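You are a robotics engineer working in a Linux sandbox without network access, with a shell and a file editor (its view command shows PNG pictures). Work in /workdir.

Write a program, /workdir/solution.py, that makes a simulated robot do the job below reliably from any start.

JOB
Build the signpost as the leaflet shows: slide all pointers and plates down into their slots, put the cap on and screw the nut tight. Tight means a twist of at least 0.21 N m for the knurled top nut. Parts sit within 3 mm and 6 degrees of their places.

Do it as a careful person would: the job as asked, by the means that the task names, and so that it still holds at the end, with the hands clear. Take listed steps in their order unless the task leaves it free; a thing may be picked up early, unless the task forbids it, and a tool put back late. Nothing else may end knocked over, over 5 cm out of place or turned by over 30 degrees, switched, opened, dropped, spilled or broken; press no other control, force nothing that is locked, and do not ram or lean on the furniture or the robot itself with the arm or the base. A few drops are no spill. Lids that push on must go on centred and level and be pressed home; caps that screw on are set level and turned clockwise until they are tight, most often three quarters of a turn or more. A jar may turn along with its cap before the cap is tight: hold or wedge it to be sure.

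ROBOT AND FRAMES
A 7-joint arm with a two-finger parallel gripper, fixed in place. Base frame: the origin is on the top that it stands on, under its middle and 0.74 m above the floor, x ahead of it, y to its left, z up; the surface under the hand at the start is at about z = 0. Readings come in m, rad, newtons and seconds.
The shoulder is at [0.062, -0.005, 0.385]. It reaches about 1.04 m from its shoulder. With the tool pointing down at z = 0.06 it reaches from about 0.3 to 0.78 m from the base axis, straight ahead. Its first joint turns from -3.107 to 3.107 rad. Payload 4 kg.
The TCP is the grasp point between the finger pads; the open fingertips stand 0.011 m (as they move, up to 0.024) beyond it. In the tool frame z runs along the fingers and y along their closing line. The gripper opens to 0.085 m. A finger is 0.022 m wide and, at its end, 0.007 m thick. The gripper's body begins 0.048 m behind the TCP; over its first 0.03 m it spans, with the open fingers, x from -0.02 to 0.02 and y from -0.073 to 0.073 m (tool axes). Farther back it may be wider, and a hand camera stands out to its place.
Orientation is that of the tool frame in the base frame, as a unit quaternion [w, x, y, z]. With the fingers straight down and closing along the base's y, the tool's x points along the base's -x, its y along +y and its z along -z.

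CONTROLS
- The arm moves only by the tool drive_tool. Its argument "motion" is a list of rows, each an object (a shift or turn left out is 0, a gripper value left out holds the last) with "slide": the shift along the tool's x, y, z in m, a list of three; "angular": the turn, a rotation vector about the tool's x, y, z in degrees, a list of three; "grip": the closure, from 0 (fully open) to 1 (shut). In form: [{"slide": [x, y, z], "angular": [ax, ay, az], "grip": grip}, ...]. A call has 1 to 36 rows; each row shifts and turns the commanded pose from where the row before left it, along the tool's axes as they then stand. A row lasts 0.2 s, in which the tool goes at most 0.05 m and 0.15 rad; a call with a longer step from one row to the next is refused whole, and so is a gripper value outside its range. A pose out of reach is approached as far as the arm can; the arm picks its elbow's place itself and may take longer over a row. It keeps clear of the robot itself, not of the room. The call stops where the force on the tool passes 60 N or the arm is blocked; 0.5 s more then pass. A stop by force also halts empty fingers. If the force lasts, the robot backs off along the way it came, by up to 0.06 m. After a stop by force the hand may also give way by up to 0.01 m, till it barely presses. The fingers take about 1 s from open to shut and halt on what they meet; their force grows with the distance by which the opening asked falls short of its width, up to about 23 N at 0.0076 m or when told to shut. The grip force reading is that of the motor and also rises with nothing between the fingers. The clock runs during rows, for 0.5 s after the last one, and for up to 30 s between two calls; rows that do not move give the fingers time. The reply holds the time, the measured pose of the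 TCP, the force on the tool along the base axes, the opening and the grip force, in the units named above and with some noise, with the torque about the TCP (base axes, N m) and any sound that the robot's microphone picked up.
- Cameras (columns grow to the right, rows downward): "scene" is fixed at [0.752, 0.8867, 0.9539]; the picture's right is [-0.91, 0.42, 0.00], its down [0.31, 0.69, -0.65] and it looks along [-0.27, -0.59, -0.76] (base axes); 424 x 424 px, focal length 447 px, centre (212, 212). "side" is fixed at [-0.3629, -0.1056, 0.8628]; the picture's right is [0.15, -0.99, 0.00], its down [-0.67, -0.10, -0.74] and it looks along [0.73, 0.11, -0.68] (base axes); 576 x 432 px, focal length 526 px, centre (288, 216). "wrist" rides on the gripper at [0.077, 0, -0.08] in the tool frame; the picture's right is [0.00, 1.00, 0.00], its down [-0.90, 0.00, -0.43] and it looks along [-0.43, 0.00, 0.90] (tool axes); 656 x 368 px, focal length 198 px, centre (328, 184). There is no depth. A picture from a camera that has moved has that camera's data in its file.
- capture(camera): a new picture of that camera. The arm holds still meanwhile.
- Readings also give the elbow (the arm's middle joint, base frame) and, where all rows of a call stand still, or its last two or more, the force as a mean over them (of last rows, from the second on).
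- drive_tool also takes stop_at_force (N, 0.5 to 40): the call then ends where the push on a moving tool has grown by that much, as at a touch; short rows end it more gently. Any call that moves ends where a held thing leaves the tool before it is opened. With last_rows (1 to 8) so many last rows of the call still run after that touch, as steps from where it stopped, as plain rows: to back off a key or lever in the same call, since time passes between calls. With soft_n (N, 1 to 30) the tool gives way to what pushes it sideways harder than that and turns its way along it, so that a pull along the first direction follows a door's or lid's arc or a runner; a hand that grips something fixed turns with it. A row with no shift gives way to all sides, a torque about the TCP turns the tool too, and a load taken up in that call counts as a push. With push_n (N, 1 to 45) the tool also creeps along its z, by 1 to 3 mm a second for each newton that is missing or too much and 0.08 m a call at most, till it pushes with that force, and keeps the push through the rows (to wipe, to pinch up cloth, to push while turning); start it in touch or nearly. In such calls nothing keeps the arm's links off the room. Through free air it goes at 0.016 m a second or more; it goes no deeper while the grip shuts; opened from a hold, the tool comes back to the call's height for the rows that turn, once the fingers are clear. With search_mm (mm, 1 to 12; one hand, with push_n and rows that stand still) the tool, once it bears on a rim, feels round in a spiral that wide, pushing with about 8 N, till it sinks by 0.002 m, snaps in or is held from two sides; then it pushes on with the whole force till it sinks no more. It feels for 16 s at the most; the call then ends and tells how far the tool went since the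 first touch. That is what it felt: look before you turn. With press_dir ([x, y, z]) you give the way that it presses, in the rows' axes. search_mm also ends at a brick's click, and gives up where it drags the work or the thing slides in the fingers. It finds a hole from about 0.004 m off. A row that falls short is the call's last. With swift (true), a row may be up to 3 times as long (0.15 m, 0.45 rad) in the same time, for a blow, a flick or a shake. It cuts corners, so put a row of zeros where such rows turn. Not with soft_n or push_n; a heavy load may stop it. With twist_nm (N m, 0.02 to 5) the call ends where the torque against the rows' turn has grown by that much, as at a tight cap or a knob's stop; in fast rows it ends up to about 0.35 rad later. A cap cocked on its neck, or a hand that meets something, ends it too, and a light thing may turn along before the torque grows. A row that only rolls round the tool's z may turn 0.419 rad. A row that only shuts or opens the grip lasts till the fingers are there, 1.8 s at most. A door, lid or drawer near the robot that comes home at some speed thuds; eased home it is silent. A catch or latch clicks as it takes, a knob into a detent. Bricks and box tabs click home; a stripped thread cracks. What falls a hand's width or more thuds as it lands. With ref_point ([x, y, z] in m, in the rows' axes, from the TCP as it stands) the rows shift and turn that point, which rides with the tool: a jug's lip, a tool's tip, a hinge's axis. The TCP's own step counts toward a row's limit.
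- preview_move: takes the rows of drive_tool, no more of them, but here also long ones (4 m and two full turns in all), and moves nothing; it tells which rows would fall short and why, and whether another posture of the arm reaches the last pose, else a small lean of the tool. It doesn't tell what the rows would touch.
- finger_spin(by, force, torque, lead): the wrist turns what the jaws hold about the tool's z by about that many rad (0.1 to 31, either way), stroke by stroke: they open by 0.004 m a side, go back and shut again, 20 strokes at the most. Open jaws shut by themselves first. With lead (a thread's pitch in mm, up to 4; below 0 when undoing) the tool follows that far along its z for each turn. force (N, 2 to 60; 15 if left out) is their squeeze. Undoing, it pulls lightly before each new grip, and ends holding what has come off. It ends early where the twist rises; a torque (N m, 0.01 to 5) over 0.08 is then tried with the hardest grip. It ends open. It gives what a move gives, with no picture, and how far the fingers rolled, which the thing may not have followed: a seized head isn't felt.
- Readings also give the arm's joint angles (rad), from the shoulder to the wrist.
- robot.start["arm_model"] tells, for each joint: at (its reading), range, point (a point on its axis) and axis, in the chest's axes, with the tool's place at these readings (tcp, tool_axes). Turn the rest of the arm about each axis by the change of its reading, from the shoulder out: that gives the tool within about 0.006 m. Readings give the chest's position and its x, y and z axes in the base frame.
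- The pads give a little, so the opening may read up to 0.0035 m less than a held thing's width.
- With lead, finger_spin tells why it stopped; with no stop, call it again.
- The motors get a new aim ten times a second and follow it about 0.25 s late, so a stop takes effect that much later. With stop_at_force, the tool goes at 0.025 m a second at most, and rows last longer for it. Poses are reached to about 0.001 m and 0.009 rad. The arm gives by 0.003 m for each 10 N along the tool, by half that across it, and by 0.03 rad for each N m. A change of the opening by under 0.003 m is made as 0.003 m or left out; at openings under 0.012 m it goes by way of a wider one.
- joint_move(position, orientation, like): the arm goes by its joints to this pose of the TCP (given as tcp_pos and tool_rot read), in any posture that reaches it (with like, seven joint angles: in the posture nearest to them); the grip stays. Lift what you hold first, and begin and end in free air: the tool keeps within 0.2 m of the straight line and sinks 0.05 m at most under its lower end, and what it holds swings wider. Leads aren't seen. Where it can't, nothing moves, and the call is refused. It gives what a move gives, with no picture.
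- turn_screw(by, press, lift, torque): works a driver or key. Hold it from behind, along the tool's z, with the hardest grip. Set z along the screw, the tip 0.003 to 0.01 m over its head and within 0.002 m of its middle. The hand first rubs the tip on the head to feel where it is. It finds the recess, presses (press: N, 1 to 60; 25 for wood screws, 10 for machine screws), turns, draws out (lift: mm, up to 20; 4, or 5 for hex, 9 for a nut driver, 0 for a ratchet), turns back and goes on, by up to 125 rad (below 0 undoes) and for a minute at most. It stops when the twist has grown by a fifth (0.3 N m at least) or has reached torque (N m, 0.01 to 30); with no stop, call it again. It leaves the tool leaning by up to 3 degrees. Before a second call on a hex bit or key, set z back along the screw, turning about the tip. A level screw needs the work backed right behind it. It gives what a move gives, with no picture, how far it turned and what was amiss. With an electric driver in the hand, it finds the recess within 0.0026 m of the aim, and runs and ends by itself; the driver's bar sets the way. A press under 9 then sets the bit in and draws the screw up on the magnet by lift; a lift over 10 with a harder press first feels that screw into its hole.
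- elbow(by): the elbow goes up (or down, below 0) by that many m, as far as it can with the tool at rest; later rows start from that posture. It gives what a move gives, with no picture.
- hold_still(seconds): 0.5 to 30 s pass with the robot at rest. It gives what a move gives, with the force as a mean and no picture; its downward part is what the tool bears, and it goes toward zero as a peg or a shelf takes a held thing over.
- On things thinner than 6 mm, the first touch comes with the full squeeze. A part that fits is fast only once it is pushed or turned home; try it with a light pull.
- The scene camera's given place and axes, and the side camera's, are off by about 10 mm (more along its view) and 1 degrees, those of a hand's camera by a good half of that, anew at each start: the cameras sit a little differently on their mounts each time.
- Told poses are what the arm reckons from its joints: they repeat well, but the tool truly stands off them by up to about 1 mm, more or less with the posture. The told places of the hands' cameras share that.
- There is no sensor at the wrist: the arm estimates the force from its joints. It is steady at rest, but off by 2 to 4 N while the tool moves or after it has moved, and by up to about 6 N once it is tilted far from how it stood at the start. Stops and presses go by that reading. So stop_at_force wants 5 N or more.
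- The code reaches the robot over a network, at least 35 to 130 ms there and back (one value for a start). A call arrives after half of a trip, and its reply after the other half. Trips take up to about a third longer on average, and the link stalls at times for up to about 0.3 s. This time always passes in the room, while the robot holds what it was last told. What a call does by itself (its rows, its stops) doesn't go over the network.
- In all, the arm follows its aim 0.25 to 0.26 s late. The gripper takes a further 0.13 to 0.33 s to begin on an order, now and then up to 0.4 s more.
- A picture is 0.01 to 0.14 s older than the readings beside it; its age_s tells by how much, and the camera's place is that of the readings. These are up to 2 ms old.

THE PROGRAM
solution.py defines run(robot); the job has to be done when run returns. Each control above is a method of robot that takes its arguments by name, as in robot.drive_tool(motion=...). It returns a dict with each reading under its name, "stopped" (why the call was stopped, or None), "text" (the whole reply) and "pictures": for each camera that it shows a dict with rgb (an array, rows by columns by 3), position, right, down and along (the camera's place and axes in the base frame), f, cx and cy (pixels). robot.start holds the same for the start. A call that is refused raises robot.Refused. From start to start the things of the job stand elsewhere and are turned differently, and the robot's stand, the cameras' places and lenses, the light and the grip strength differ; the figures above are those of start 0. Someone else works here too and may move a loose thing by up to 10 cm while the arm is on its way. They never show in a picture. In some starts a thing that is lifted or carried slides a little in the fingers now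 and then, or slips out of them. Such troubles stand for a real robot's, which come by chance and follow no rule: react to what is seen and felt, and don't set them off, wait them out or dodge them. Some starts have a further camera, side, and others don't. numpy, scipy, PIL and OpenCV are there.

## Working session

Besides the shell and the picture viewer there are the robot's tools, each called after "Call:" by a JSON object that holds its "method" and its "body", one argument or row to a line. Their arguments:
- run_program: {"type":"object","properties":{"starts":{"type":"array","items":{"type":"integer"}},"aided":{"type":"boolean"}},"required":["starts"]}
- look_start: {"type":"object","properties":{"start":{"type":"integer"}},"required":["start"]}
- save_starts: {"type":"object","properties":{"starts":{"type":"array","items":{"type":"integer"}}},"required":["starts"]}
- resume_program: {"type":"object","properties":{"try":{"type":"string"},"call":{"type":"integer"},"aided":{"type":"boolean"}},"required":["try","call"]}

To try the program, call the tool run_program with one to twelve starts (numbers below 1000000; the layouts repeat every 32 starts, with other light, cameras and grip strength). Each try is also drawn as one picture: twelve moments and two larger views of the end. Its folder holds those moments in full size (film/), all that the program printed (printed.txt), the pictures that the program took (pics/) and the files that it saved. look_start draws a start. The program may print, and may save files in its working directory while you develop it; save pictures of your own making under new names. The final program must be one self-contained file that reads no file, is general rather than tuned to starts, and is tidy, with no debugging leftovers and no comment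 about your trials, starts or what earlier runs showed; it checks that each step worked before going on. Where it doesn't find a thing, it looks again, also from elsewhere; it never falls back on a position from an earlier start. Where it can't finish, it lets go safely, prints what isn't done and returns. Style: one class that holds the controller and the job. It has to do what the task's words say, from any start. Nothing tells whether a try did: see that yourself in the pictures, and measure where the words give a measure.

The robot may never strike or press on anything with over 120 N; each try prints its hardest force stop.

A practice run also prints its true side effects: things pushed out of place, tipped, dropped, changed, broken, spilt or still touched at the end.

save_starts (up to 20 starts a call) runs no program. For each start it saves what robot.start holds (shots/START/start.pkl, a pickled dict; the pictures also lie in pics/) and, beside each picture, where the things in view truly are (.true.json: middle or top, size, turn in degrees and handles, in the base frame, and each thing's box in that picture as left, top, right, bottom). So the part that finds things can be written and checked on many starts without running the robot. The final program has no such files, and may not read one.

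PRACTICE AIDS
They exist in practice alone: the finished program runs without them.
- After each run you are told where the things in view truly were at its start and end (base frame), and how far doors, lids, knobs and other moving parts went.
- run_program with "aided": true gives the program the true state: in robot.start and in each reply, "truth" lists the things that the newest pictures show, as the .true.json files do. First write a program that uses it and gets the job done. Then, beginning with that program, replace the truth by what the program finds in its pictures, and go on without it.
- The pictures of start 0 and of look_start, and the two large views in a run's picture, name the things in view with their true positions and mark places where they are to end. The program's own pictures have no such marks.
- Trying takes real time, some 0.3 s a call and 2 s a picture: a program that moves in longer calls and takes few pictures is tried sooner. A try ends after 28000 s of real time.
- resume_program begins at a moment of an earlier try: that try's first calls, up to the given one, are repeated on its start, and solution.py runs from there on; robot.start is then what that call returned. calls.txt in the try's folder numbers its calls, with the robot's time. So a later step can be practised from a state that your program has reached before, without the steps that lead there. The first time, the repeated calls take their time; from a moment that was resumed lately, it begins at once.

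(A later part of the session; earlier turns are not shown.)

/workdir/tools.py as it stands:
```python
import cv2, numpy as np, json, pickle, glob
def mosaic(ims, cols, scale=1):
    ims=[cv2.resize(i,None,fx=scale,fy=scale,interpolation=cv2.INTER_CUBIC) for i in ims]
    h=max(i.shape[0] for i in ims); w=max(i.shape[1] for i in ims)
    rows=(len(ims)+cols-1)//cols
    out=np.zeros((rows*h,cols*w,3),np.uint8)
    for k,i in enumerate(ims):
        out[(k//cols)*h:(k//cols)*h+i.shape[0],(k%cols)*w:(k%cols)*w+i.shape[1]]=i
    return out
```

```bash
cd /workdir; export OMP_NUM_THREADS=1 OPENBLAS_NUM_THREADS=1; cat mk.sh; cat dev/plan1.py; cat dev/full.py | head -80; ./mk.sh dev/full.py; timeout 500 python dev/plan1.py '[24,26]' 2>&1 | tail -40
```

```text
#!/bin/sh
cd /workdir; cat src/*.py dev/debug.py dev/trace.py "$@" > solution.py; python -m py_compile solution.py
exec(open('/workdir/dev/lib.py').read())
def world(s):
    L=load(s)
    if L['post'] is None: return None,None
    b=SignpostBuilder(Fake(L['start'])); P=b.post=L['post']; b.mount=frame([[0,1,0],[-.903,0,-.4297],[-.4297,0,.903]],[.077,0,-.08])
    b.room=[TABLE,box(P,(-2000,430,0),(2000,1000,2000))]+[box(P,*bd) for bd in BULK['post']]
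    for n,t in L['truth'].items():
        if n in STEPS:
            Q=truth_pose(t)
            if t['tilt']>45 or t['tilt']>3:
                vs=[wrist_view(L,p) for p in L['views'] if p['cam']=='wrist']; rng=np.random.default_rng(0)
                sc,R=place_at(vs,n,shift(*t['centre'][:2])@turn('z',t['yaw']),rng)
                Q=R@turn('x',180*(R[2,2]<-.7)) if np.linalg.norm(middle_of(n,R)-t['centre'])<.008 else Q@turn('x',90*(t['tilt']>45))
            b.things[n]=Q
    b.things['leaflet']=truth_pose(L['truth']['leaflet'])@shift(z=-.1325)
    b.things['plate stand']=truth_pose(L['truth']['plate stand'])@shift(z=-.013)
    R={tuple(np.round(t['centre'],1)):t for p in L['views'] for t in p['truth'] or [] if t['name']=='pointer stand'}
    for n,t in zip(('first rack','second rack'),R.values()): b.things[n]=truth_pose(t)@shift(z=-.014)
    return L,b
def hs(kind,h):
    H=HOLDS[kind]; g=H.grip[h]; z=-g[:3,2]
    return '(x%.0f l%.0f%s%s%s)'%(g[0,3]*1000,np.degrees(np.arctan2(z[0],np.hypot(z[1],z[2]))),'' if H.fits[h] else '*',' edge' if kind=='pointer' and H.width[h]>.01 else ' T' if H.width[h]<.0039 else '',' tip' if H.tipped[h,2,2]<1 else '')
def sim_pick(b,n,extra):
    ch,c=b.pick_costs(n,b.things[n],b.obstacles([n])); k=b.choose(ch,c+extra,b.obstacles(),hand_balls(.05))
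    if k is None: raise Setback('NOHOLD '+n)
    b.held,b.hold,b.in_hand=n,k[0],inverse(HOLDS[kind_of(n)].grip[k[0]]); b.angles=k[1]; b.tool=ch[k[0],2]; b.opening=HOLDS[kind_of(n)].width[k[0]]
    return hs(kind_of(n),k[0])
def sim_park(b):
    ch,c,ps=b.parking_costs(b.held,b.hold_costs(b.held)[0]); k=b.choose(ch,c,b.obstacles(),b.own_balls(),.3)
    if k is None: raise Setback('NOPARK '+b.held)
    b.things[b.held]=ps[k[0]]; b.held=None; b.angles=k[1]
    return 'park%.0f'%c[k[0]]
if __name__=='__main__':
  for s in eval(sys.argv[1]):
    L,b=world(s)
    if b is None: continue
    out=[]; t0=time.time()
    for n in STEPS:
        o=n[:3]+':'
        try:
            for _ in range(5):
                x=b.in_the_way(n)
                if not x: break
                o+='[clear '+x[:5]+sim_pick(b,x,SETTING_DOWN[kind_of(x)].min(0))+sim_park(b)+']'
            for _ in range(4):
                hc,w=b.hold_costs(n)
                o+=sim_pick(b,n,hc)
                if w[b.hold]<REGRASP+1: break
                o+=sim_park(b)
            else: raise Setback('NOGOOD')
            ch,c,ways=b.ways_in(n,[inverse(b.in_hand)],HOLDS[kind_of(n)].gape[b.hold]); k=b.choose(ch,c,b.obstacles(),b.own_balls())
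            if k is None: raise Setback('NOWAYIN')
            o+='%.0f'%(ways[k[0]][2]*1000)
        except (Setback,StopIteration) as e: o+=' !!'+repr(e)
        b.held=None; b.things[n]=b.post@seat_of(n); b.done.append(n); out+=[o]*('park' in o or '!!' in o)
    print(s,'%.0fs'%(time.time()-t0),' '.join(out),flush=True)
def run(robot):
    b=SignpostBuilder(Spy(robot))
    try: b.work()
    except Exception: note(traceback.format_exc())
    finally: finish(b)
24 55s gre:[clear blue (x90 l-0)park0](x42 l-0)75 bro:[clear knurl(x-3 l-7*)park0](x42 l-0)75 pin:(x125 l40*)park0(x42 l-0)25 yel:(x95 l-0* edge)park5(x32 l40)park0(x42 l-0)0
26 60s gre:[clear blue (x32 l-0)park0](x55 l-40*)park1(x42 l-0)75 yel:(x72 l20*)park0(x42 l-0)0 knu:(x11 l33*)park0(x0 l-0)0
```

```bash
cd /workdir; cp -r src src_034; cat src/*.py > solution.py; python -m py_compile solution.py; wc solution.py; python -m pyflakes solution.py 2>/dev/null; ls runs | tail -15
```

```text
  2045  14177 111823 solution.py
030_start63
031_start54
032_start54
033_start34
033_start36
033_start37
033_start41
033_start44
033_start45
033_start58
033_start64
033_start65
033_start67
033_start88
033_start94
```

Call:
{"method": "run_program", "body": {
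  "starts": [100,101,102,103,104,105,106,107,108,109,110,111]
}}

```text
start 100: the program ran to its end; ended at 1210 s after 589 calls; force stops 0; side effects: none; picture: runs/034_start100/film.png
truly, at the start (base frame, m): yellow pointer middle [0.513, 0.064, 0.028], turned 134.0 degrees; pink pointer middle [0.312, 0.441, 0.034], turned 10.0 degrees; brown pointer middle [0.358, 0.029, 0.04], turned -96.0 degrees; blue pointer middle [0.267, 0.755, 0.04], turned 84.0 degrees; red pointer middle [0.424, 0.721, 0.028], turned 71.0 degrees; green pointer middle [0.313, 0.532, 0.028], turned -19.0 degrees; snowflake plate middle [0.448, 0.327, 0.051], turned 1.0 degrees; house name plate middle [0.448, 0.237, 0.051], turned 1.0 degrees; post cap middle [0.151, 0.322, 0.008], turned 108.0 degrees; knurled top nut middle [0.169, 0.589, 0.013], turned 156.0 degrees
truly, at the end (base frame, m): yellow pointer middle [0.261, 0.286, 0.186], turned -90.0 degrees; pink pointer middle [0.26, 0.286, 0.131], turned -90.0 degrees; brown pointer middle [0.26, 0.286, 0.076], turned -90.0 degrees; blue pointer middle [0.26, 0.514, 0.186], turned 90.0 degrees; red pointer middle [0.26, 0.514, 0.131], turned 90.0 degrees; green pointer middle [0.26, 0.514, 0.076], turned 90.0 degrees; snowflake plate middle [0.277, 0.4, 0.091], turned 0.0 degrees; house name plate middle [0.277, 0.4, 0.174], turned 0.0 degrees; post cap middle [0.26, 0.4, 0.225], turned 90.0 degrees; knurled top nut middle [0.26, 0.4, 0.246], turned 126.0 degrees; plate stand middle [0.448, 0.282, 0.013], turned 91.0 degrees
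Setback: the arm stopped: the held thing left the tool; the commanded pose is now the measured one.

start 101: the program ran to its end; ended at 1313 s after 603 calls; force stops 0; side effects: none; picture: runs/034_start101/film.png
truly, at the start (base frame, m): yellow pointer middle [0.287, -0.292, 0.04], turned 93.0 degrees; pink pointer middle [0.178, -0.228, 0.028], turned -90.0 degrees; brown pointer middle [0.309, 0.044, 0.031], turned 95.0 degrees; blue pointer middle [0.17, 0.518, 0.019], turned 138.0 degrees; red pointer middle [0.418, 0.516, 0.028], turned -101.0 degrees; green pointer middle [0.241, 0.37, 0.028], turned 7.0 degrees; snowflake plate middle [0.441, 0.097, 0.051], turned 19.0 degrees; house name plate middle [0.47, 0.012, 0.051], turned 19.0 degrees; post cap middle [0.287, 0.253, 0.008], turned -93.0 degrees; knurled top nut middle [0.212, 0.243, 0.013], turned -48.0 degrees
truly, at the end (base frame, m): yellow pointer middle [0.26, 0.036, 0.186], turned -90.0 degrees; pink pointer middle [0.26, 0.036, 0.131], turned -90.0 degrees; brown pointer middle [0.26, 0.036, 0.076], turned -90.0 degrees; blue pointer middle [0.26, 0.264, 0.186], turned 90.0 degrees; red pointer middle [0.26, 0.264, 0.131], turned 90.0 degrees; green pointer middle [0.26, 0.264, 0.076], turned 90.0 degrees; snowflake plate middle [0.277, 0.15, 0.091], turned 0.0 degrees; house name plate middle [0.277, 0.15, 0.174], turned 0.0 degrees; post cap middle [0.26, 0.15, 0.225], turned -90.0 degrees; knurled top nut middle [0.26, 0.15, 0.246], turned -63.0 degrees; plate stand middle [0.456, 0.055, 0.013], turned 109.0 degrees

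start 102: the program ran to its end; ended at 1498 s after 688 calls; force stops 0; side effects: none; picture: runs/034_start102/film.png
truly, at the start (base frame, m): yellow pointer middle [0.556, 0.419, 0.005], turned -7.0 degrees; pink pointer middle [0.454, 0.142, 0.028], turned 16.0 degrees; brown pointer middle [0.057, 0.352, 0.011], turned -78.0 degrees; blue pointer middle [0.782, 0.185, 0.04], turned -10.0 degrees; red pointer middle [0.788, 0.04, 0.01], turned -46.0 degrees; green pointer middle [0.553, 0.275, 0.028], turned -151.0 degrees; snowflake plate middle [0.399, 0.234, 0.051], turned -88.0 degrees; house name plate middle [0.309, 0.231, 0.051], turned -88.0 degrees; post cap middle [0.751, 0.408, 0.008], turned 122.0 degrees; knurled top nut middle [0.406, 0.366, 0.013], turned 123.0 degrees
truly, at the end (base frame, m): yellow pointer middle [0.386, 0.34, 0.186], turned 180.0 degrees; pink pointer middle [0.386, 0.34, 0.131], turned 180.0 degrees; brown pointer middle [0.386, 0.34, 0.076], turned 180.0 degrees; blue pointer middle [0.614, 0.34, 0.186], turned 0.0 degrees; red pointer middle [0.614, 0.339, 0.131], turned 0.0 degrees; green pointer middle [0.614, 0.34, 0.076], turned 0.0 degrees; snowflake plate middle [0.501, 0.322, 0.091], turned -90.0 degrees; house name plate middle [0.5, 0.323, 0.174], turned -90.0 degrees; post cap middle [0.501, 0.34, 0.225], turned 90.0 degrees; knurled top nut middle [0.5, 0.34, 0.246], turned 160.0 degrees; plate stand middle [0.354, 0.232, 0.013], turned 2.0 degrees; pointer stand middle [0.77, 0.187, 0.014], turned -10.0 degrees

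start 103: the program ran to its end; ended at 1598 s after 711 calls; force stops 0; side effects: none; picture: runs/034_start103/film.png
truly, at the start (base frame, m): yellow pointer middle [0.241, 0.173, 0.034], turned -176.0 degrees; pink pointer middle [0.475, 0.123, 0.04], turned 89.0 degrees; brown pointer middle [0.387, 0.197, 0.04], turned 101.0 degrees; blue pointer middle [0.353, -0.592, 0.04], turned -87.0 degrees; red pointer middle [0.299, -0.595, 0.04], turned -87.0 degrees; green pointer middle [0.148, -0.324, 0.028], turned 76.0 degrees; snowflake plate middle [0.237, -0.159, 0.051], turned -168.0 degrees; house name plate middle [0.219, -0.071, 0.051], turned -168.0 degrees; post cap middle [0.116, -0.539, 0.008], turned 47.0 degrees; knurled top nut middle [0.287, -0.402, 0.013], turned -80.0 degrees
truly, at the end (base frame, m): yellow pointer middle [0.34, -0.086, 0.186], turned 90.0 degrees; pink pointer middle [0.34, -0.086, 0.131], turned 90.0 degrees; brown pointer middle [0.34, -0.086, 0.076], turned 90.0 degrees; blue pointer middle [0.34, -0.314, 0.186], turned -90.0 degrees; red pointer middle [0.34, -0.314, 0.131], turned -90.0 degrees; green pointer middle [0.34, -0.314, 0.076], turned -90.0 degrees; snowflake plate middle [0.323, -0.2, 0.091], turned 180.0 degrees; house name plate middle [0.323, -0.2, 0.174], turned -180.0 degrees; post cap middle [0.34, -0.2, 0.225], turned 90.0 degrees; knurled top nut middle [0.34, -0.2, 0.246], turned -72.0 degrees; plate stand middle [0.228, -0.115, 0.013], turned -78.0 degrees
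Setback: the arm stopped: the held thing left the tool; the commanded pose is now the measured one.
Setback: the brown pointer has been moved.

start 104: the program ran to its end; ended at 1102 s after 529 calls; force stops 0; side effects: none; picture: runs/034_start104/film.png
truly, at the start (base frame, m): yellow pointer middle [0.542, 0.349, 0.028], turned 104.0 degrees; pink pointer middle [0.78, 0.021, 0.028], turned 60.0 degrees; brown pointer middle [0.747, 0.174, 0.04], turned 77.0 degrees; blue pointer middle [0.245, -0.373, 0.028], turned -148.0 degrees; red pointer middle [0.407, -0.121, 0.031], turned -142.0 degrees; green pointer middle [0.281, -0.175, 0.028], turned 131.0 degrees; snowflake plate middle [0.402, 0.14, 0.051], turned 112.0 degrees; house name plate middle [0.486, 0.174, 0.051], turned 112.0 degrees; post cap middle [0.346, 0.002, 0.008], turned -145.0 degrees; knurled top nut middle [0.521, 0.041, 0.013], turned -66.0 degrees; plate stand middle [0.444, 0.157, 0.013], turned -158.0 degrees
truly, at the end (base frame, m): yellow pointer middle [0.533, 0.052, 0.186], turned 45.0 degrees; pink pointer middle [0.533, 0.052, 0.131], turned 45.0 degrees; brown pointer middle [0.533, 0.052, 0.076], turned 45.0 degrees; blue pointer middle [0.372, -0.109, 0.186], turned -135.0 degrees; red pointer middle [0.372, -0.109, 0.131], turned -135.0 degrees; green pointer middle [0.372, -0.109, 0.076], turned -135.0 degrees; snowflake plate middle [0.44, -0.016, 0.091], turned 135.0 degrees; house name plate middle [0.441, -0.016, 0.174], turned 135.0 degrees; post cap middle [0.453, -0.028, 0.225], turned 135.0 degrees; knurled top nut middle [0.453, -0.028, 0.246], turned -39.0 degrees; plate stand middle [0.444, 0.157, 0.013], turned -158.0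 degrees; pointer stand middle [0.71, 0.109, 0.014], turned -110.0 degrees

start 105: the program ran to its end; ended at 1262 s after 599 calls; force stops 0; side effects: none; picture: runs/034_start105/film.png
truly, at the start (base frame, m): yellow pointer middle [0.408, 0.684, 0.04], turned 73.0 degrees; pink pointer middle [0.523, 0.519, 0.028], turned 87.0 degrees; brown pointer middle [0.181, 0.644, 0.028], turned 78.0 degrees; blue pointer middle [0.226, -0.143, 0.005], turned -93.0 degrees; red pointer middle [0.328, 0.202, 0.028], turned 13.0 degrees; green pointer middle [0.346, -0.092, 0.04], turned -72.0 degrees; snowflake plate middle [0.232, 0.341, 0.051], turned 172.0 degrees; house name plate middle [0.245, 0.43, 0.051], turned 172.0 degrees; post cap middle [0.4, 0.083, 0.008], turned 161.0 degrees; knurled top nut middle [0.169, 0.116, 0.013], turned -143.0 degrees
truly, at the end (base frame, m): yellow pointer middle [0.34, 0.414, 0.186], turned 90.0 degrees; pink pointer middle [0.34, 0.414, 0.131], turned 90.0 degrees; brown pointer middle [0.34, 0.414, 0.076], turned 90.0 degrees; blue pointer middle [0.34, 0.186, 0.186], turned -90.0 degrees; red pointer middle [0.34, 0.186, 0.131], turned -90.0 degrees; green pointer middle [0.34, 0.186, 0.076], turned -90.0 degrees; snowflake plate middle [0.322, 0.301, 0.091], turned -180.0 degrees; house name plate middle [0.323, 0.3, 0.174], turned 180.0 degrees; post cap middle [0.34, 0.3, 0.225], turned 180.0 degrees; knurled top nut middle [0.34, 0.3, 0.246], turned -175.0 degrees; plate stand middle [0.238, 0.385, 0.013], turned -98.0 degrees

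start 106: the program ran to its end; ended at 1060 s after 507 calls; force stops 0; side effects: none; picture: runs/034_start106/film.png
truly, at the start (base frame, m): yellow pointer middle [0.352, -0.183, 0.04], turned 75.0 degrees; pink pointer middle [0.247, 0.132, 0.028], turned 100.0 degrees; brown pointer middle [0.485, 0.207, 0.028], turned -24.0 degrees; blue pointer middle [0.203, 0.528, 0.028], turned 71.0 degrees; red pointer middle [0.389, 0.413, 0.034], turned -82.0 degrees; green pointer middle [0.284, 0.592, 0.04], turned 92.0 degrees; snowflake plate middle [0.466, 0.085, 0.051], turned 9.0 degrees; house name plate middle [0.481, -0.003, 0.051], turned 9.0 degrees; post cap middle [0.545, 0.33, 0.008], turned -37.0 degrees; knurled top nut middle [0.549, 0.43, 0.013], turned 176.0 degrees
truly, at the end (base frame, m): yellow pointer middle [0.31, 0.086, 0.186], turned -90.0 degrees; pink pointer middle [0.31, 0.086, 0.131], turned -90.0 degrees; brown pointer middle [0.31, 0.086, 0.076], turned -90.0 degrees; blue pointer middle [0.31, 0.314, 0.186], turned 90.0 degrees; red pointer middle [0.31, 0.314, 0.131], turned 90.0 degrees; green pointer middle [0.31, 0.314, 0.076], turned 90.0 degrees; snowflake plate middle [0.327, 0.2, 0.091], turned 1.0 degrees; house name plate middle [0.327, 0.2, 0.174], turned 0.0 degrees; post cap middle [0.31, 0.2, 0.225], turned 0.0 degrees; knurled top nut middle [0.31, 0.2, 0.246], turned 149.0 degrees; plate stand middle [0.474, 0.041, 0.013], turned 99.0 degrees

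start 107: the program ran to its end; ended at 1223 s after 602 calls; force stops 0; side effects: none; picture: runs/034_start107/film.png
truly, at the start (base frame, m): yellow pointer middle [0.599, 0.129, 0.028], turned -5.0 degrees; pink pointer middle [0.365, 0.123, 0.028], turned -3.0 degrees; brown pointer middle [0.018, 0.348, 0.028], turned 140.0 degrees; blue pointer middle [0.824, 0.329, 0.028], turned -3.0 degrees; red pointer middle [0.746, 0.143, 0.028], turned -81.0 degrees; green pointer middle [0.539, 0.374, 0.034], turned -14.0 degrees; snowflake plate middle [0.386, 0.243, 0.051], turned -113.0 degrees; house name plate middle [0.303, 0.278, 0.051], turned -113.0 degrees; post cap middle [0.611, 0.27, 0.008], turned 113.0 degrees; knurled top nut middle [0.525, 0.215, 0.013], turned -122.0 degrees
truly, at the end (base frame, m): yellow pointer middle [0.386, 0.34, 0.186], turned 180.0 degrees; pink pointer middle [0.386, 0.34, 0.131], turned 180.0 degrees; brown pointer middle [0.386, 0.34, 0.076], turned 180.0 degrees; blue pointer middle [0.614, 0.339, 0.186], turned 0.0 degrees; red pointer middle [0.614, 0.34, 0.131], turned 0.0 degrees; green pointer middle [0.614, 0.34, 0.076], turned 0.0 degrees; snowflake plate middle [0.5, 0.322, 0.091], turned -90.0 degrees; house name plate middle [0.501, 0.323, 0.174], turned -90.0 degrees; post cap middle [0.501, 0.339, 0.225], turned 90.0 degrees; knurled top nut middle [0.5, 0.34, 0.246], turned -85.0 degrees; plate stand middle [0.345, 0.261, 0.013], turned -23.0 degrees; leaflet middle [0.735, 0.596, 0.133], turned -13.0 degrees
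Setback: the post cap is not in the hand.

start 108: the program ran to its end; ended at 1256 s after 622 calls; force stops 0; side effects: none; picture: runs/034_start108/film.png
truly, at the start (base frame, m): yellow pointer middle [0.219, -0.232, 0.04], turned -97.0 degrees; pink pointer middle [0.434, -0.228, 0.028], turned -84.0 degrees; brown pointer middle [0.165, -0.225, 0.04], turned -97.0 degrees; blue pointer middle [0.473, 0.522, 0.005], turned 147.0 degrees; red pointer middle [0.234, 0.281, 0.028], turned -104.0 degrees; green pointer middle [0.486, 0.245, 0.028], turned -18.0 degrees; snowflake plate middle [0.439, 0.078, 0.051], turned 4.0 degrees; house name plate middle [0.446, -0.011, 0.051], turned 4.0 degrees; post cap middle [0.341, 0.023, 0.008], turned 76.0 degrees; knurled top nut middle [0.395, 0.342, 0.013], turned -31.0 degrees
truly, at the end (base frame, m): yellow pointer middle [0.26, 0.036, 0.186], turned -90.0 degrees; pink pointer middle [0.26, 0.036, 0.131], turned -90.0 degrees; brown pointer middle [0.26, 0.036, 0.076], turned -90.0 degrees; blue pointer middle [0.261, 0.264, 0.186], turned 90.0 degrees; red pointer middle [0.26, 0.264, 0.131], turned 90.0 degrees; green pointer middle [0.26, 0.264, 0.076], turned 90.0 degrees; snowflake plate middle [0.277, 0.15, 0.091], turned 0.0 degrees; house name plate middle [0.277, 0.15, 0.174], turned 0.0 degrees; post cap middle [0.26, 0.15, 0.225], turned 90.0 degrees; knurled top nut middle [0.26, 0.15, 0.246], turned 111.0 degrees; plate stand middle [0.443, 0.033, 0.013], turned 94.0 degrees
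Setback: the arm stopped: the held thing left the tool; the commanded pose is now the measured one.

start 109: the program ran to its end; ended at 1067 s after 525 calls; force stops 0; side effects: none; picture: runs/034_start109/film.png
truly, at the start (base frame, m): yellow pointer middle [0.335, 0.271, 0.032], turned -175.0 degrees; pink pointer middle [0.241, 0.434, 0.03], turned 75.0 degrees; brown pointer middle [0.336, -0.15, 0.04], turned 115.0 degrees; blue pointer middle [0.158, 0.646, 0.028], turned 107.0 degrees; red pointer middle [0.447, 0.638, 0.035], turned -150.0 degrees; green pointer middle [0.285, 0.794, 0.037], turned 100.0 degrees; snowflake plate middle [0.437, 0.196, 0.051], turned -20.0 degrees; house name plate middle [0.406, 0.112, 0.051], turned -20.0 degrees; post cap middle [0.377, 0.505, 0.008], turned -88.0 degrees; knurled top nut middle [0.456, 0.37, 0.013], turned 134.0 degrees; plate stand middle [0.421, 0.154, 0.013], turned 70.0 degrees
truly, at the end (base frame, m): yellow pointer middle [0.261, 0.186, 0.186], turned -90.0 degrees; pink pointer middle [0.26, 0.186, 0.131], turned -90.0 degrees; brown pointer middle [0.26, 0.186, 0.076], turned -90.0 degrees; blue pointer middle [0.26, 0.414, 0.186], turned 90.0 degrees; red pointer middle [0.26, 0.414, 0.131], turned 90.0 degrees; green pointer middle [0.26, 0.414, 0.076], turned 90.0 degrees; snowflake plate middle [0.277, 0.3, 0.091], turned 0.0 degrees; house name plate middle [0.277, 0.3, 0.174], turned 0.0 degrees; post cap middle [0.26, 0.3, 0.225], turned -90.0 degrees; knurled top nut middle [0.26, 0.3, 0.246], turned 170.0 degrees; plate stand middle [0.421, 0.154, 0.013], turned 70.0 degrees

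start 110: the program ran to its end; ended at 1340 s after 649 calls; force stops 0; side effects: none; picture: runs/034_start110/film.png
truly, at the start (base frame, m): yellow pointer middle [0.277, 0.331, 0.04], turned -175.0 degrees; pink pointer middle [0.413, 0.521, 0.005], turned 7.0 degrees; brown pointer middle [0.4, 0.418, 0.037], turned 8.0 degrees; blue pointer middle [0.607, 0.174, 0.028], turned -129.0 degrees; red pointer middle [0.815, 0.052, 0.011], turned -133.0 degrees; green pointer middle [0.915, 0.395, 0.028], turned -172.0 degrees; snowflake plate middle [0.427, 0.228, 0.051], turned -60.0 degrees; house name plate middle [0.35, 0.183, 0.051], turned -60.0 degrees; post cap middle [0.389, 0.06, 0.008], turned 58.0 degrees; knurled top nut middle [0.642, 0.324, 0.013], turned -34.0 degrees; pointer stand middle [0.284, 0.387, 0.014], turned 5.0 degrees; plate stand middle [0.388, 0.205, 0.013], turned 30.0 degrees
truly, at the end (base frame, m): yellow pointer middle [0.436, 0.29, 0.186], turned -180.0 degrees; pink pointer middle [0.436, 0.29, 0.131], turned -180.0 degrees; brown pointer middle [0.436, 0.29, 0.076], turned -180.0 degrees; blue pointer middle [0.664, 0.29, 0.186], turned 0.0 degrees; red pointer middle [0.664, 0.29, 0.131], turned 0.0 degrees; green pointer middle [0.664, 0.29, 0.076], turned 0.0 degrees; snowflake plate middle [0.55, 0.273, 0.091], turned -89.0 degrees; house name plate middle [0.55, 0.273, 0.174], turned -90.0 degrees; post cap middle [0.55, 0.29, 0.225], turned 90.0 degrees; knurled top nut middle [0.55, 0.29, 0.246], turned -7.0 degrees; plate stand middle [0.388, 0.205, 0.013], turned 30.0 degrees

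start 111: the program ran to its end; ended at 1251 s after 673 calls; force stops 0; side effects: none; picture: runs/034_start111/film.png
truly, at the start (base frame, m): yellow pointer middle [0.192, -0.267, 0.028], turned 61.0 degrees; pink pointer middle [0.496, -0.004, 0.03], turned -59.0 degrees; brown pointer middle [0.441, 0.175, 0.032], turned 34.0 degrees; blue pointer middle [0.69, 0.122, 0.028], turned -41.0 degrees; red pointer middle [0.811, 0.132, 0.034], turned -29.0 degrees; green pointer middle [0.698, 0.343, 0.038], turned -38.0 degrees; snowflake plate middle [0.358, -0.016, 0.051], turned -26.0 degrees; house name plate middle [0.32, -0.098, 0.051], turned -26.0 degrees; post cap middle [0.584, 0.084, 0.008], turned -132.0 degrees; knurled top nut middle [0.683, -0.019, 0.013], turned -60.0 degrees
truly, at the end (base frame, m): yellow pointer middle [0.316, 0.018, 0.186], turned -135.0 degrees; pink pointer middle [0.316, 0.018, 0.131], turned -135.0 degrees; brown pointer middle [0.315, 0.019, 0.076], turned -135.0 degrees; blue pointer middle [0.477, 0.18, 0.186], turned 45.0 degrees; red pointer middle [0.477, 0.179, 0.131], turned 45.0 degrees; green pointer middle [0.477, 0.179, 0.076], turned 45.0 degrees; snowflake plate middle [0.409, 0.087, 0.091], turned -45.0 degrees; house name plate middle [0.408, 0.087, 0.174], turned -45.0 degrees; post cap middle [0.396, 0.099, 0.225], turned -135.0 degrees; knurled top nut middle [0.396, 0.099, 0.246], turned -36.0 degrees; plate stand middle [0.339, -0.057, 0.013], turned 64.0 degrees
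Setback: no clear way for the arm.
Setback: no clear way for the arm.
Setback: no clear way for the arm.
Setback: no clear way for the arm.
Setback: the arm stopped: the held thing left the tool; the commanded pose is now the measured one.
```

View /workdir/runs/034_start111/film.png

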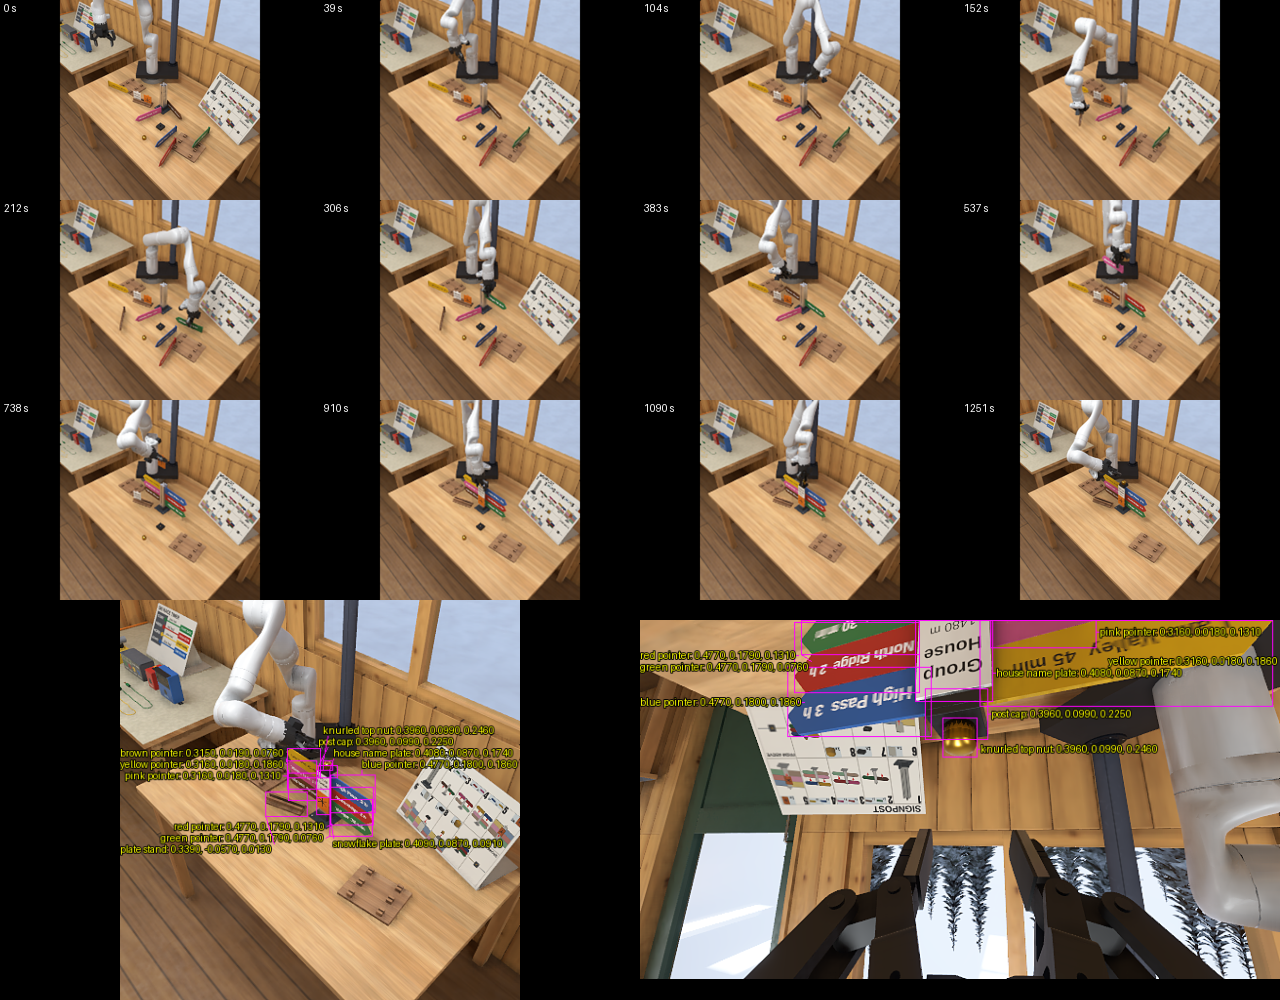

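```bash
cd /workdir; ls runs/034_start111 runs/034_start111/film; ls runs/034_start111/pics | wc -l; for s in $(seq 100 111); do echo == $s; grep -n finger_spin runs/034_start$s/calls.txt | cut -c1-330; done
```

```text
runs/034_start111:
calls.txt
film
film.png
pics
printed.txt
solution.py

runs/034_start111/film:
00_0s.png
01_39s.png
02_104s.png
03_152s.png
04_212s.png
05_306s.png
06_383s.png
07_537s.png
08_738s.png
09_910s.png
10_1090s.png
11_1251s.png
304
== 100
560:560 1048.5 s finger_spin
571:571 1132.5 s finger_spin
582:582 1196.2 s finger_spin
583:583 1202.4 s finger_spin
== 101
577:577 1156.0 s finger_spin
587:587 1238.4 s finger_spin
597:597 1299.5 s finger_spin
598:598 1305.1 s finger_spin
== 102
660:660 1309.4 s finger_spin
670:670 1390.6 s finger_spin
681:681 1484.3 s finger_spin
682:682 1491.0 s finger_spin
== 103
646:646 1190.7 s finger_spin
657:657 1273.5 s finger_spin
668:668 1360.9 s finger_spin
681:681 1444.3 s finger_spin
693:693 1537.2 s finger_spin
704:704 1583.7 s finger_spin
705:705 1589.2 s finger_spin
== 104
501:501 934.0 s finger_spin
512:512 1018.5 s finger_spin
523:523 1080.5 s finger_spin
524:524 1094.1 s finger_spin
== 105
570:570 1090.3 s finger_spin
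581:581 1176.1 s finger_spin
591:591 1239.9 s finger_spin
592:592 1254.0 s finger_spin
== 106
479:479 880.6 s finger_spin
490:490 966.0 s finger_spin
501:501 1039.6 s finger_spin
502:502 1051.9 s finger_spin
== 107
575:575 1057.8 s finger_spin
586:586 1141.5 s finger_spin
596:596 1204.2 s finger_spin
597:597 1216.2 s finger_spin
== 108
597:597 1095.2 s finger_spin
607:607 1177.2 s finger_spin
617:617 1238.5 s finger_spin
618:618 1250.7 s finger_spin
== 109
499:499 903.5 s finger_spin
509:509 988.3 s finger_spin
519:519 1052.9 s finger_spin
520:520 1059.3 s finger_spin
== 110
615:615 1164.9 s finger_spin
626:626 1249.0 s finger_spin
636:636 1326.0 s finger_spin
637:637 1332.4 s finger_spin
== 111
589:589 1089.7 s finger_spin
600:600 1172.5 s finger_spin
611:611 1235.9 s finger_spin
612:612 1242.2 s finger_spin
```

```bash
cd /workdir; ls runs/034_start111/pics | tail -6; cat runs/034_start111/pics/$(ls runs/034_start111/pics | grep json | tail -1) | head -40; cat dev/lib.py | head -60; ls dev
```

```text
702_wrist.json
702_wrist.png
714_wrist.json
714_wrist.png
727_wrist.json
727_wrist.png
{"position": [0.4722, -0.0469, 0.3291], "right": [-0.8672, -0.4979, 0.0123], "down": [-0.0829, 0.1688, 0.9822], "along": [-0.4911, 0.8507, -0.1876], "f": 198.1, "cx": 328.0, "cy": 184.0, "age_s": 0.088}import sys,glob,pickle,json,time,types
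sys.path.insert(0,'/workdir')
exec(''.join(open(f).read() for f in sorted(glob.glob('/workdir/src/*.py'))))
from tools import mosaic
def truth_pose(t):
    k=kind_of(t['name']); p=shift(*t['centre'])@turn('z',t['yaw'])
    return p@{'pointer':shift(-.1025),'plate':shift(-.0055),'cap':shift(z=-.008),'nut':shift(z=-.0125)}.get(k,np.eye(4))
def run_dir(s):
    return sorted(glob.glob(f'/workdir/runs/00[6-9]_start{s}'))[0]
def load(s):
    d=run_dir(s) if isinstance(s,int) else s; s=int(d.split('start')[-1].strip('/')); L=pickle.load(open(d+'/log.pkl','rb')); L['dir']=d
    if 'start' not in L: L['start']=pickle.load(open(f'/workdir/shots/{s}/start.pkl','rb'))
    fs=sorted([f for f in glob.glob(d+'/pics/*.png') if '/000_' not in f],key=lambda f:int(f.split('/')[-1].split('_')[0]))
    fs=fs[len(fs)-len(L['views']):] if len(fs)-len(L['views']) in (1,2,3) else fs
    assert len(fs)==len(L['views']),(len(fs),len(L['views']))
    for p,f in zip(L['views'],fs): p['rgb']=cv2.imread(f)[...,::-1].copy(); p['file']=f
    return L
def wrist_view(L,p):
    v=make_view(p); r=p['reply'] or L['start']; v.opening=r['width']; w,x,y,z=r['tool_rot']; v.tool=frame(Rotation.from_quat([x,y,z,w]).as_matrix().T,r['tcp_pos'])
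    v.pose=v.pose@L['lens'] if 'lens' in L else v.tool@L['mount']
    links=arm_balls(forward(arm_model(L['start']),np.array(r['joint angles']))[1])[0,:10]
    paint(v.clear,v,[apply(v.tool,q) for q in finger_outlines(v.opening)]+[ball[:3] + ball[3] * grid_of(*[(0.8, 0.8)] * 3) for ball in links],0); v.clear=cv2.erode(v.clear,np.ones((5,5)))
    v.n=p['n']
    return v
class Fake:
    def __init__(s,start): s.start=start
def overlay(v,items,box_=None,scale=6):
    im=np.clip(v.rgb[...,::-1],0,255).astype(np.uint8)
    x0,y0,x1,y1=box_ or (0,0,im.shape[1],im.shape[0])
    im=cv2.resize(im[y0:y1,x0:x1],None,fx=scale,fy=scale,interpolation=cv2.INTER_CUBIC)
    for it in items:
        shape,pose=it[:2]; col=it[2] if len(it)>2 else (0,255,0)
        _,px,_=seen_edges(v,shape,pose,it[3] if len(it)>3 else ())
        for p in px: cv2.circle(im,(int(((p[0]-x0+.5)*scale-.5)*16),int(((p[1]-y0+.5)*scale-.5)*16)),16 if scale>1.5 else 8,col,-1,cv2.LINE_AA,4)
    return im
def mm(step): return np.round(np.array(step)*[1e3,1e3,1e3,57.3,57.3,57.3],2)
np.set_printoptions(suppress=True,linewidth=200)
def state(L,n):
    b=SignpostBuilder(Fake(L['start'])); k=min(k for k in L['snaps'] if k>n) if max(L['snaps'])>n else max(L['snaps']); b.__dict__.update(L['snaps'][k]); b.room[0]=TABLE; return b
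def pic(L,n):
    return wrist_view(L,[p for p in L['views'] if p['n']==n][0])

def angle_between(a,b): return np.degrees(np.arccos(np.clip(np.dot(a,b),-1,1)))
base.py
calib0.py
calib1.py
calib2.py
debug.py
e1.py
e10.py
e2.py
e3.py
e4.py
e5.py
e6.py
e7.py
e8.py
e9.py
ed.py
ev1.py
ev2.py
ev3.py
full.py
gev.py
gev0.py
gnew.py
gsc.py
gset.py
gsh.py
gshow.py
gstat.py
gtruth.py
kin.py
lev.py
lev1.py
lev2.py
lev3.py
lev4.py
lev5.py
lib.py
lset.py
map.py
mc1.py
mkres.py
p2.py
p3.py
plan1.py
post0.py
post1.py
r1.py
r2.py
refs.py
show.py
stand.py
t1.py
t2.py
t3.py
t4.py
t_kin.py
toss.py
trace.py
```

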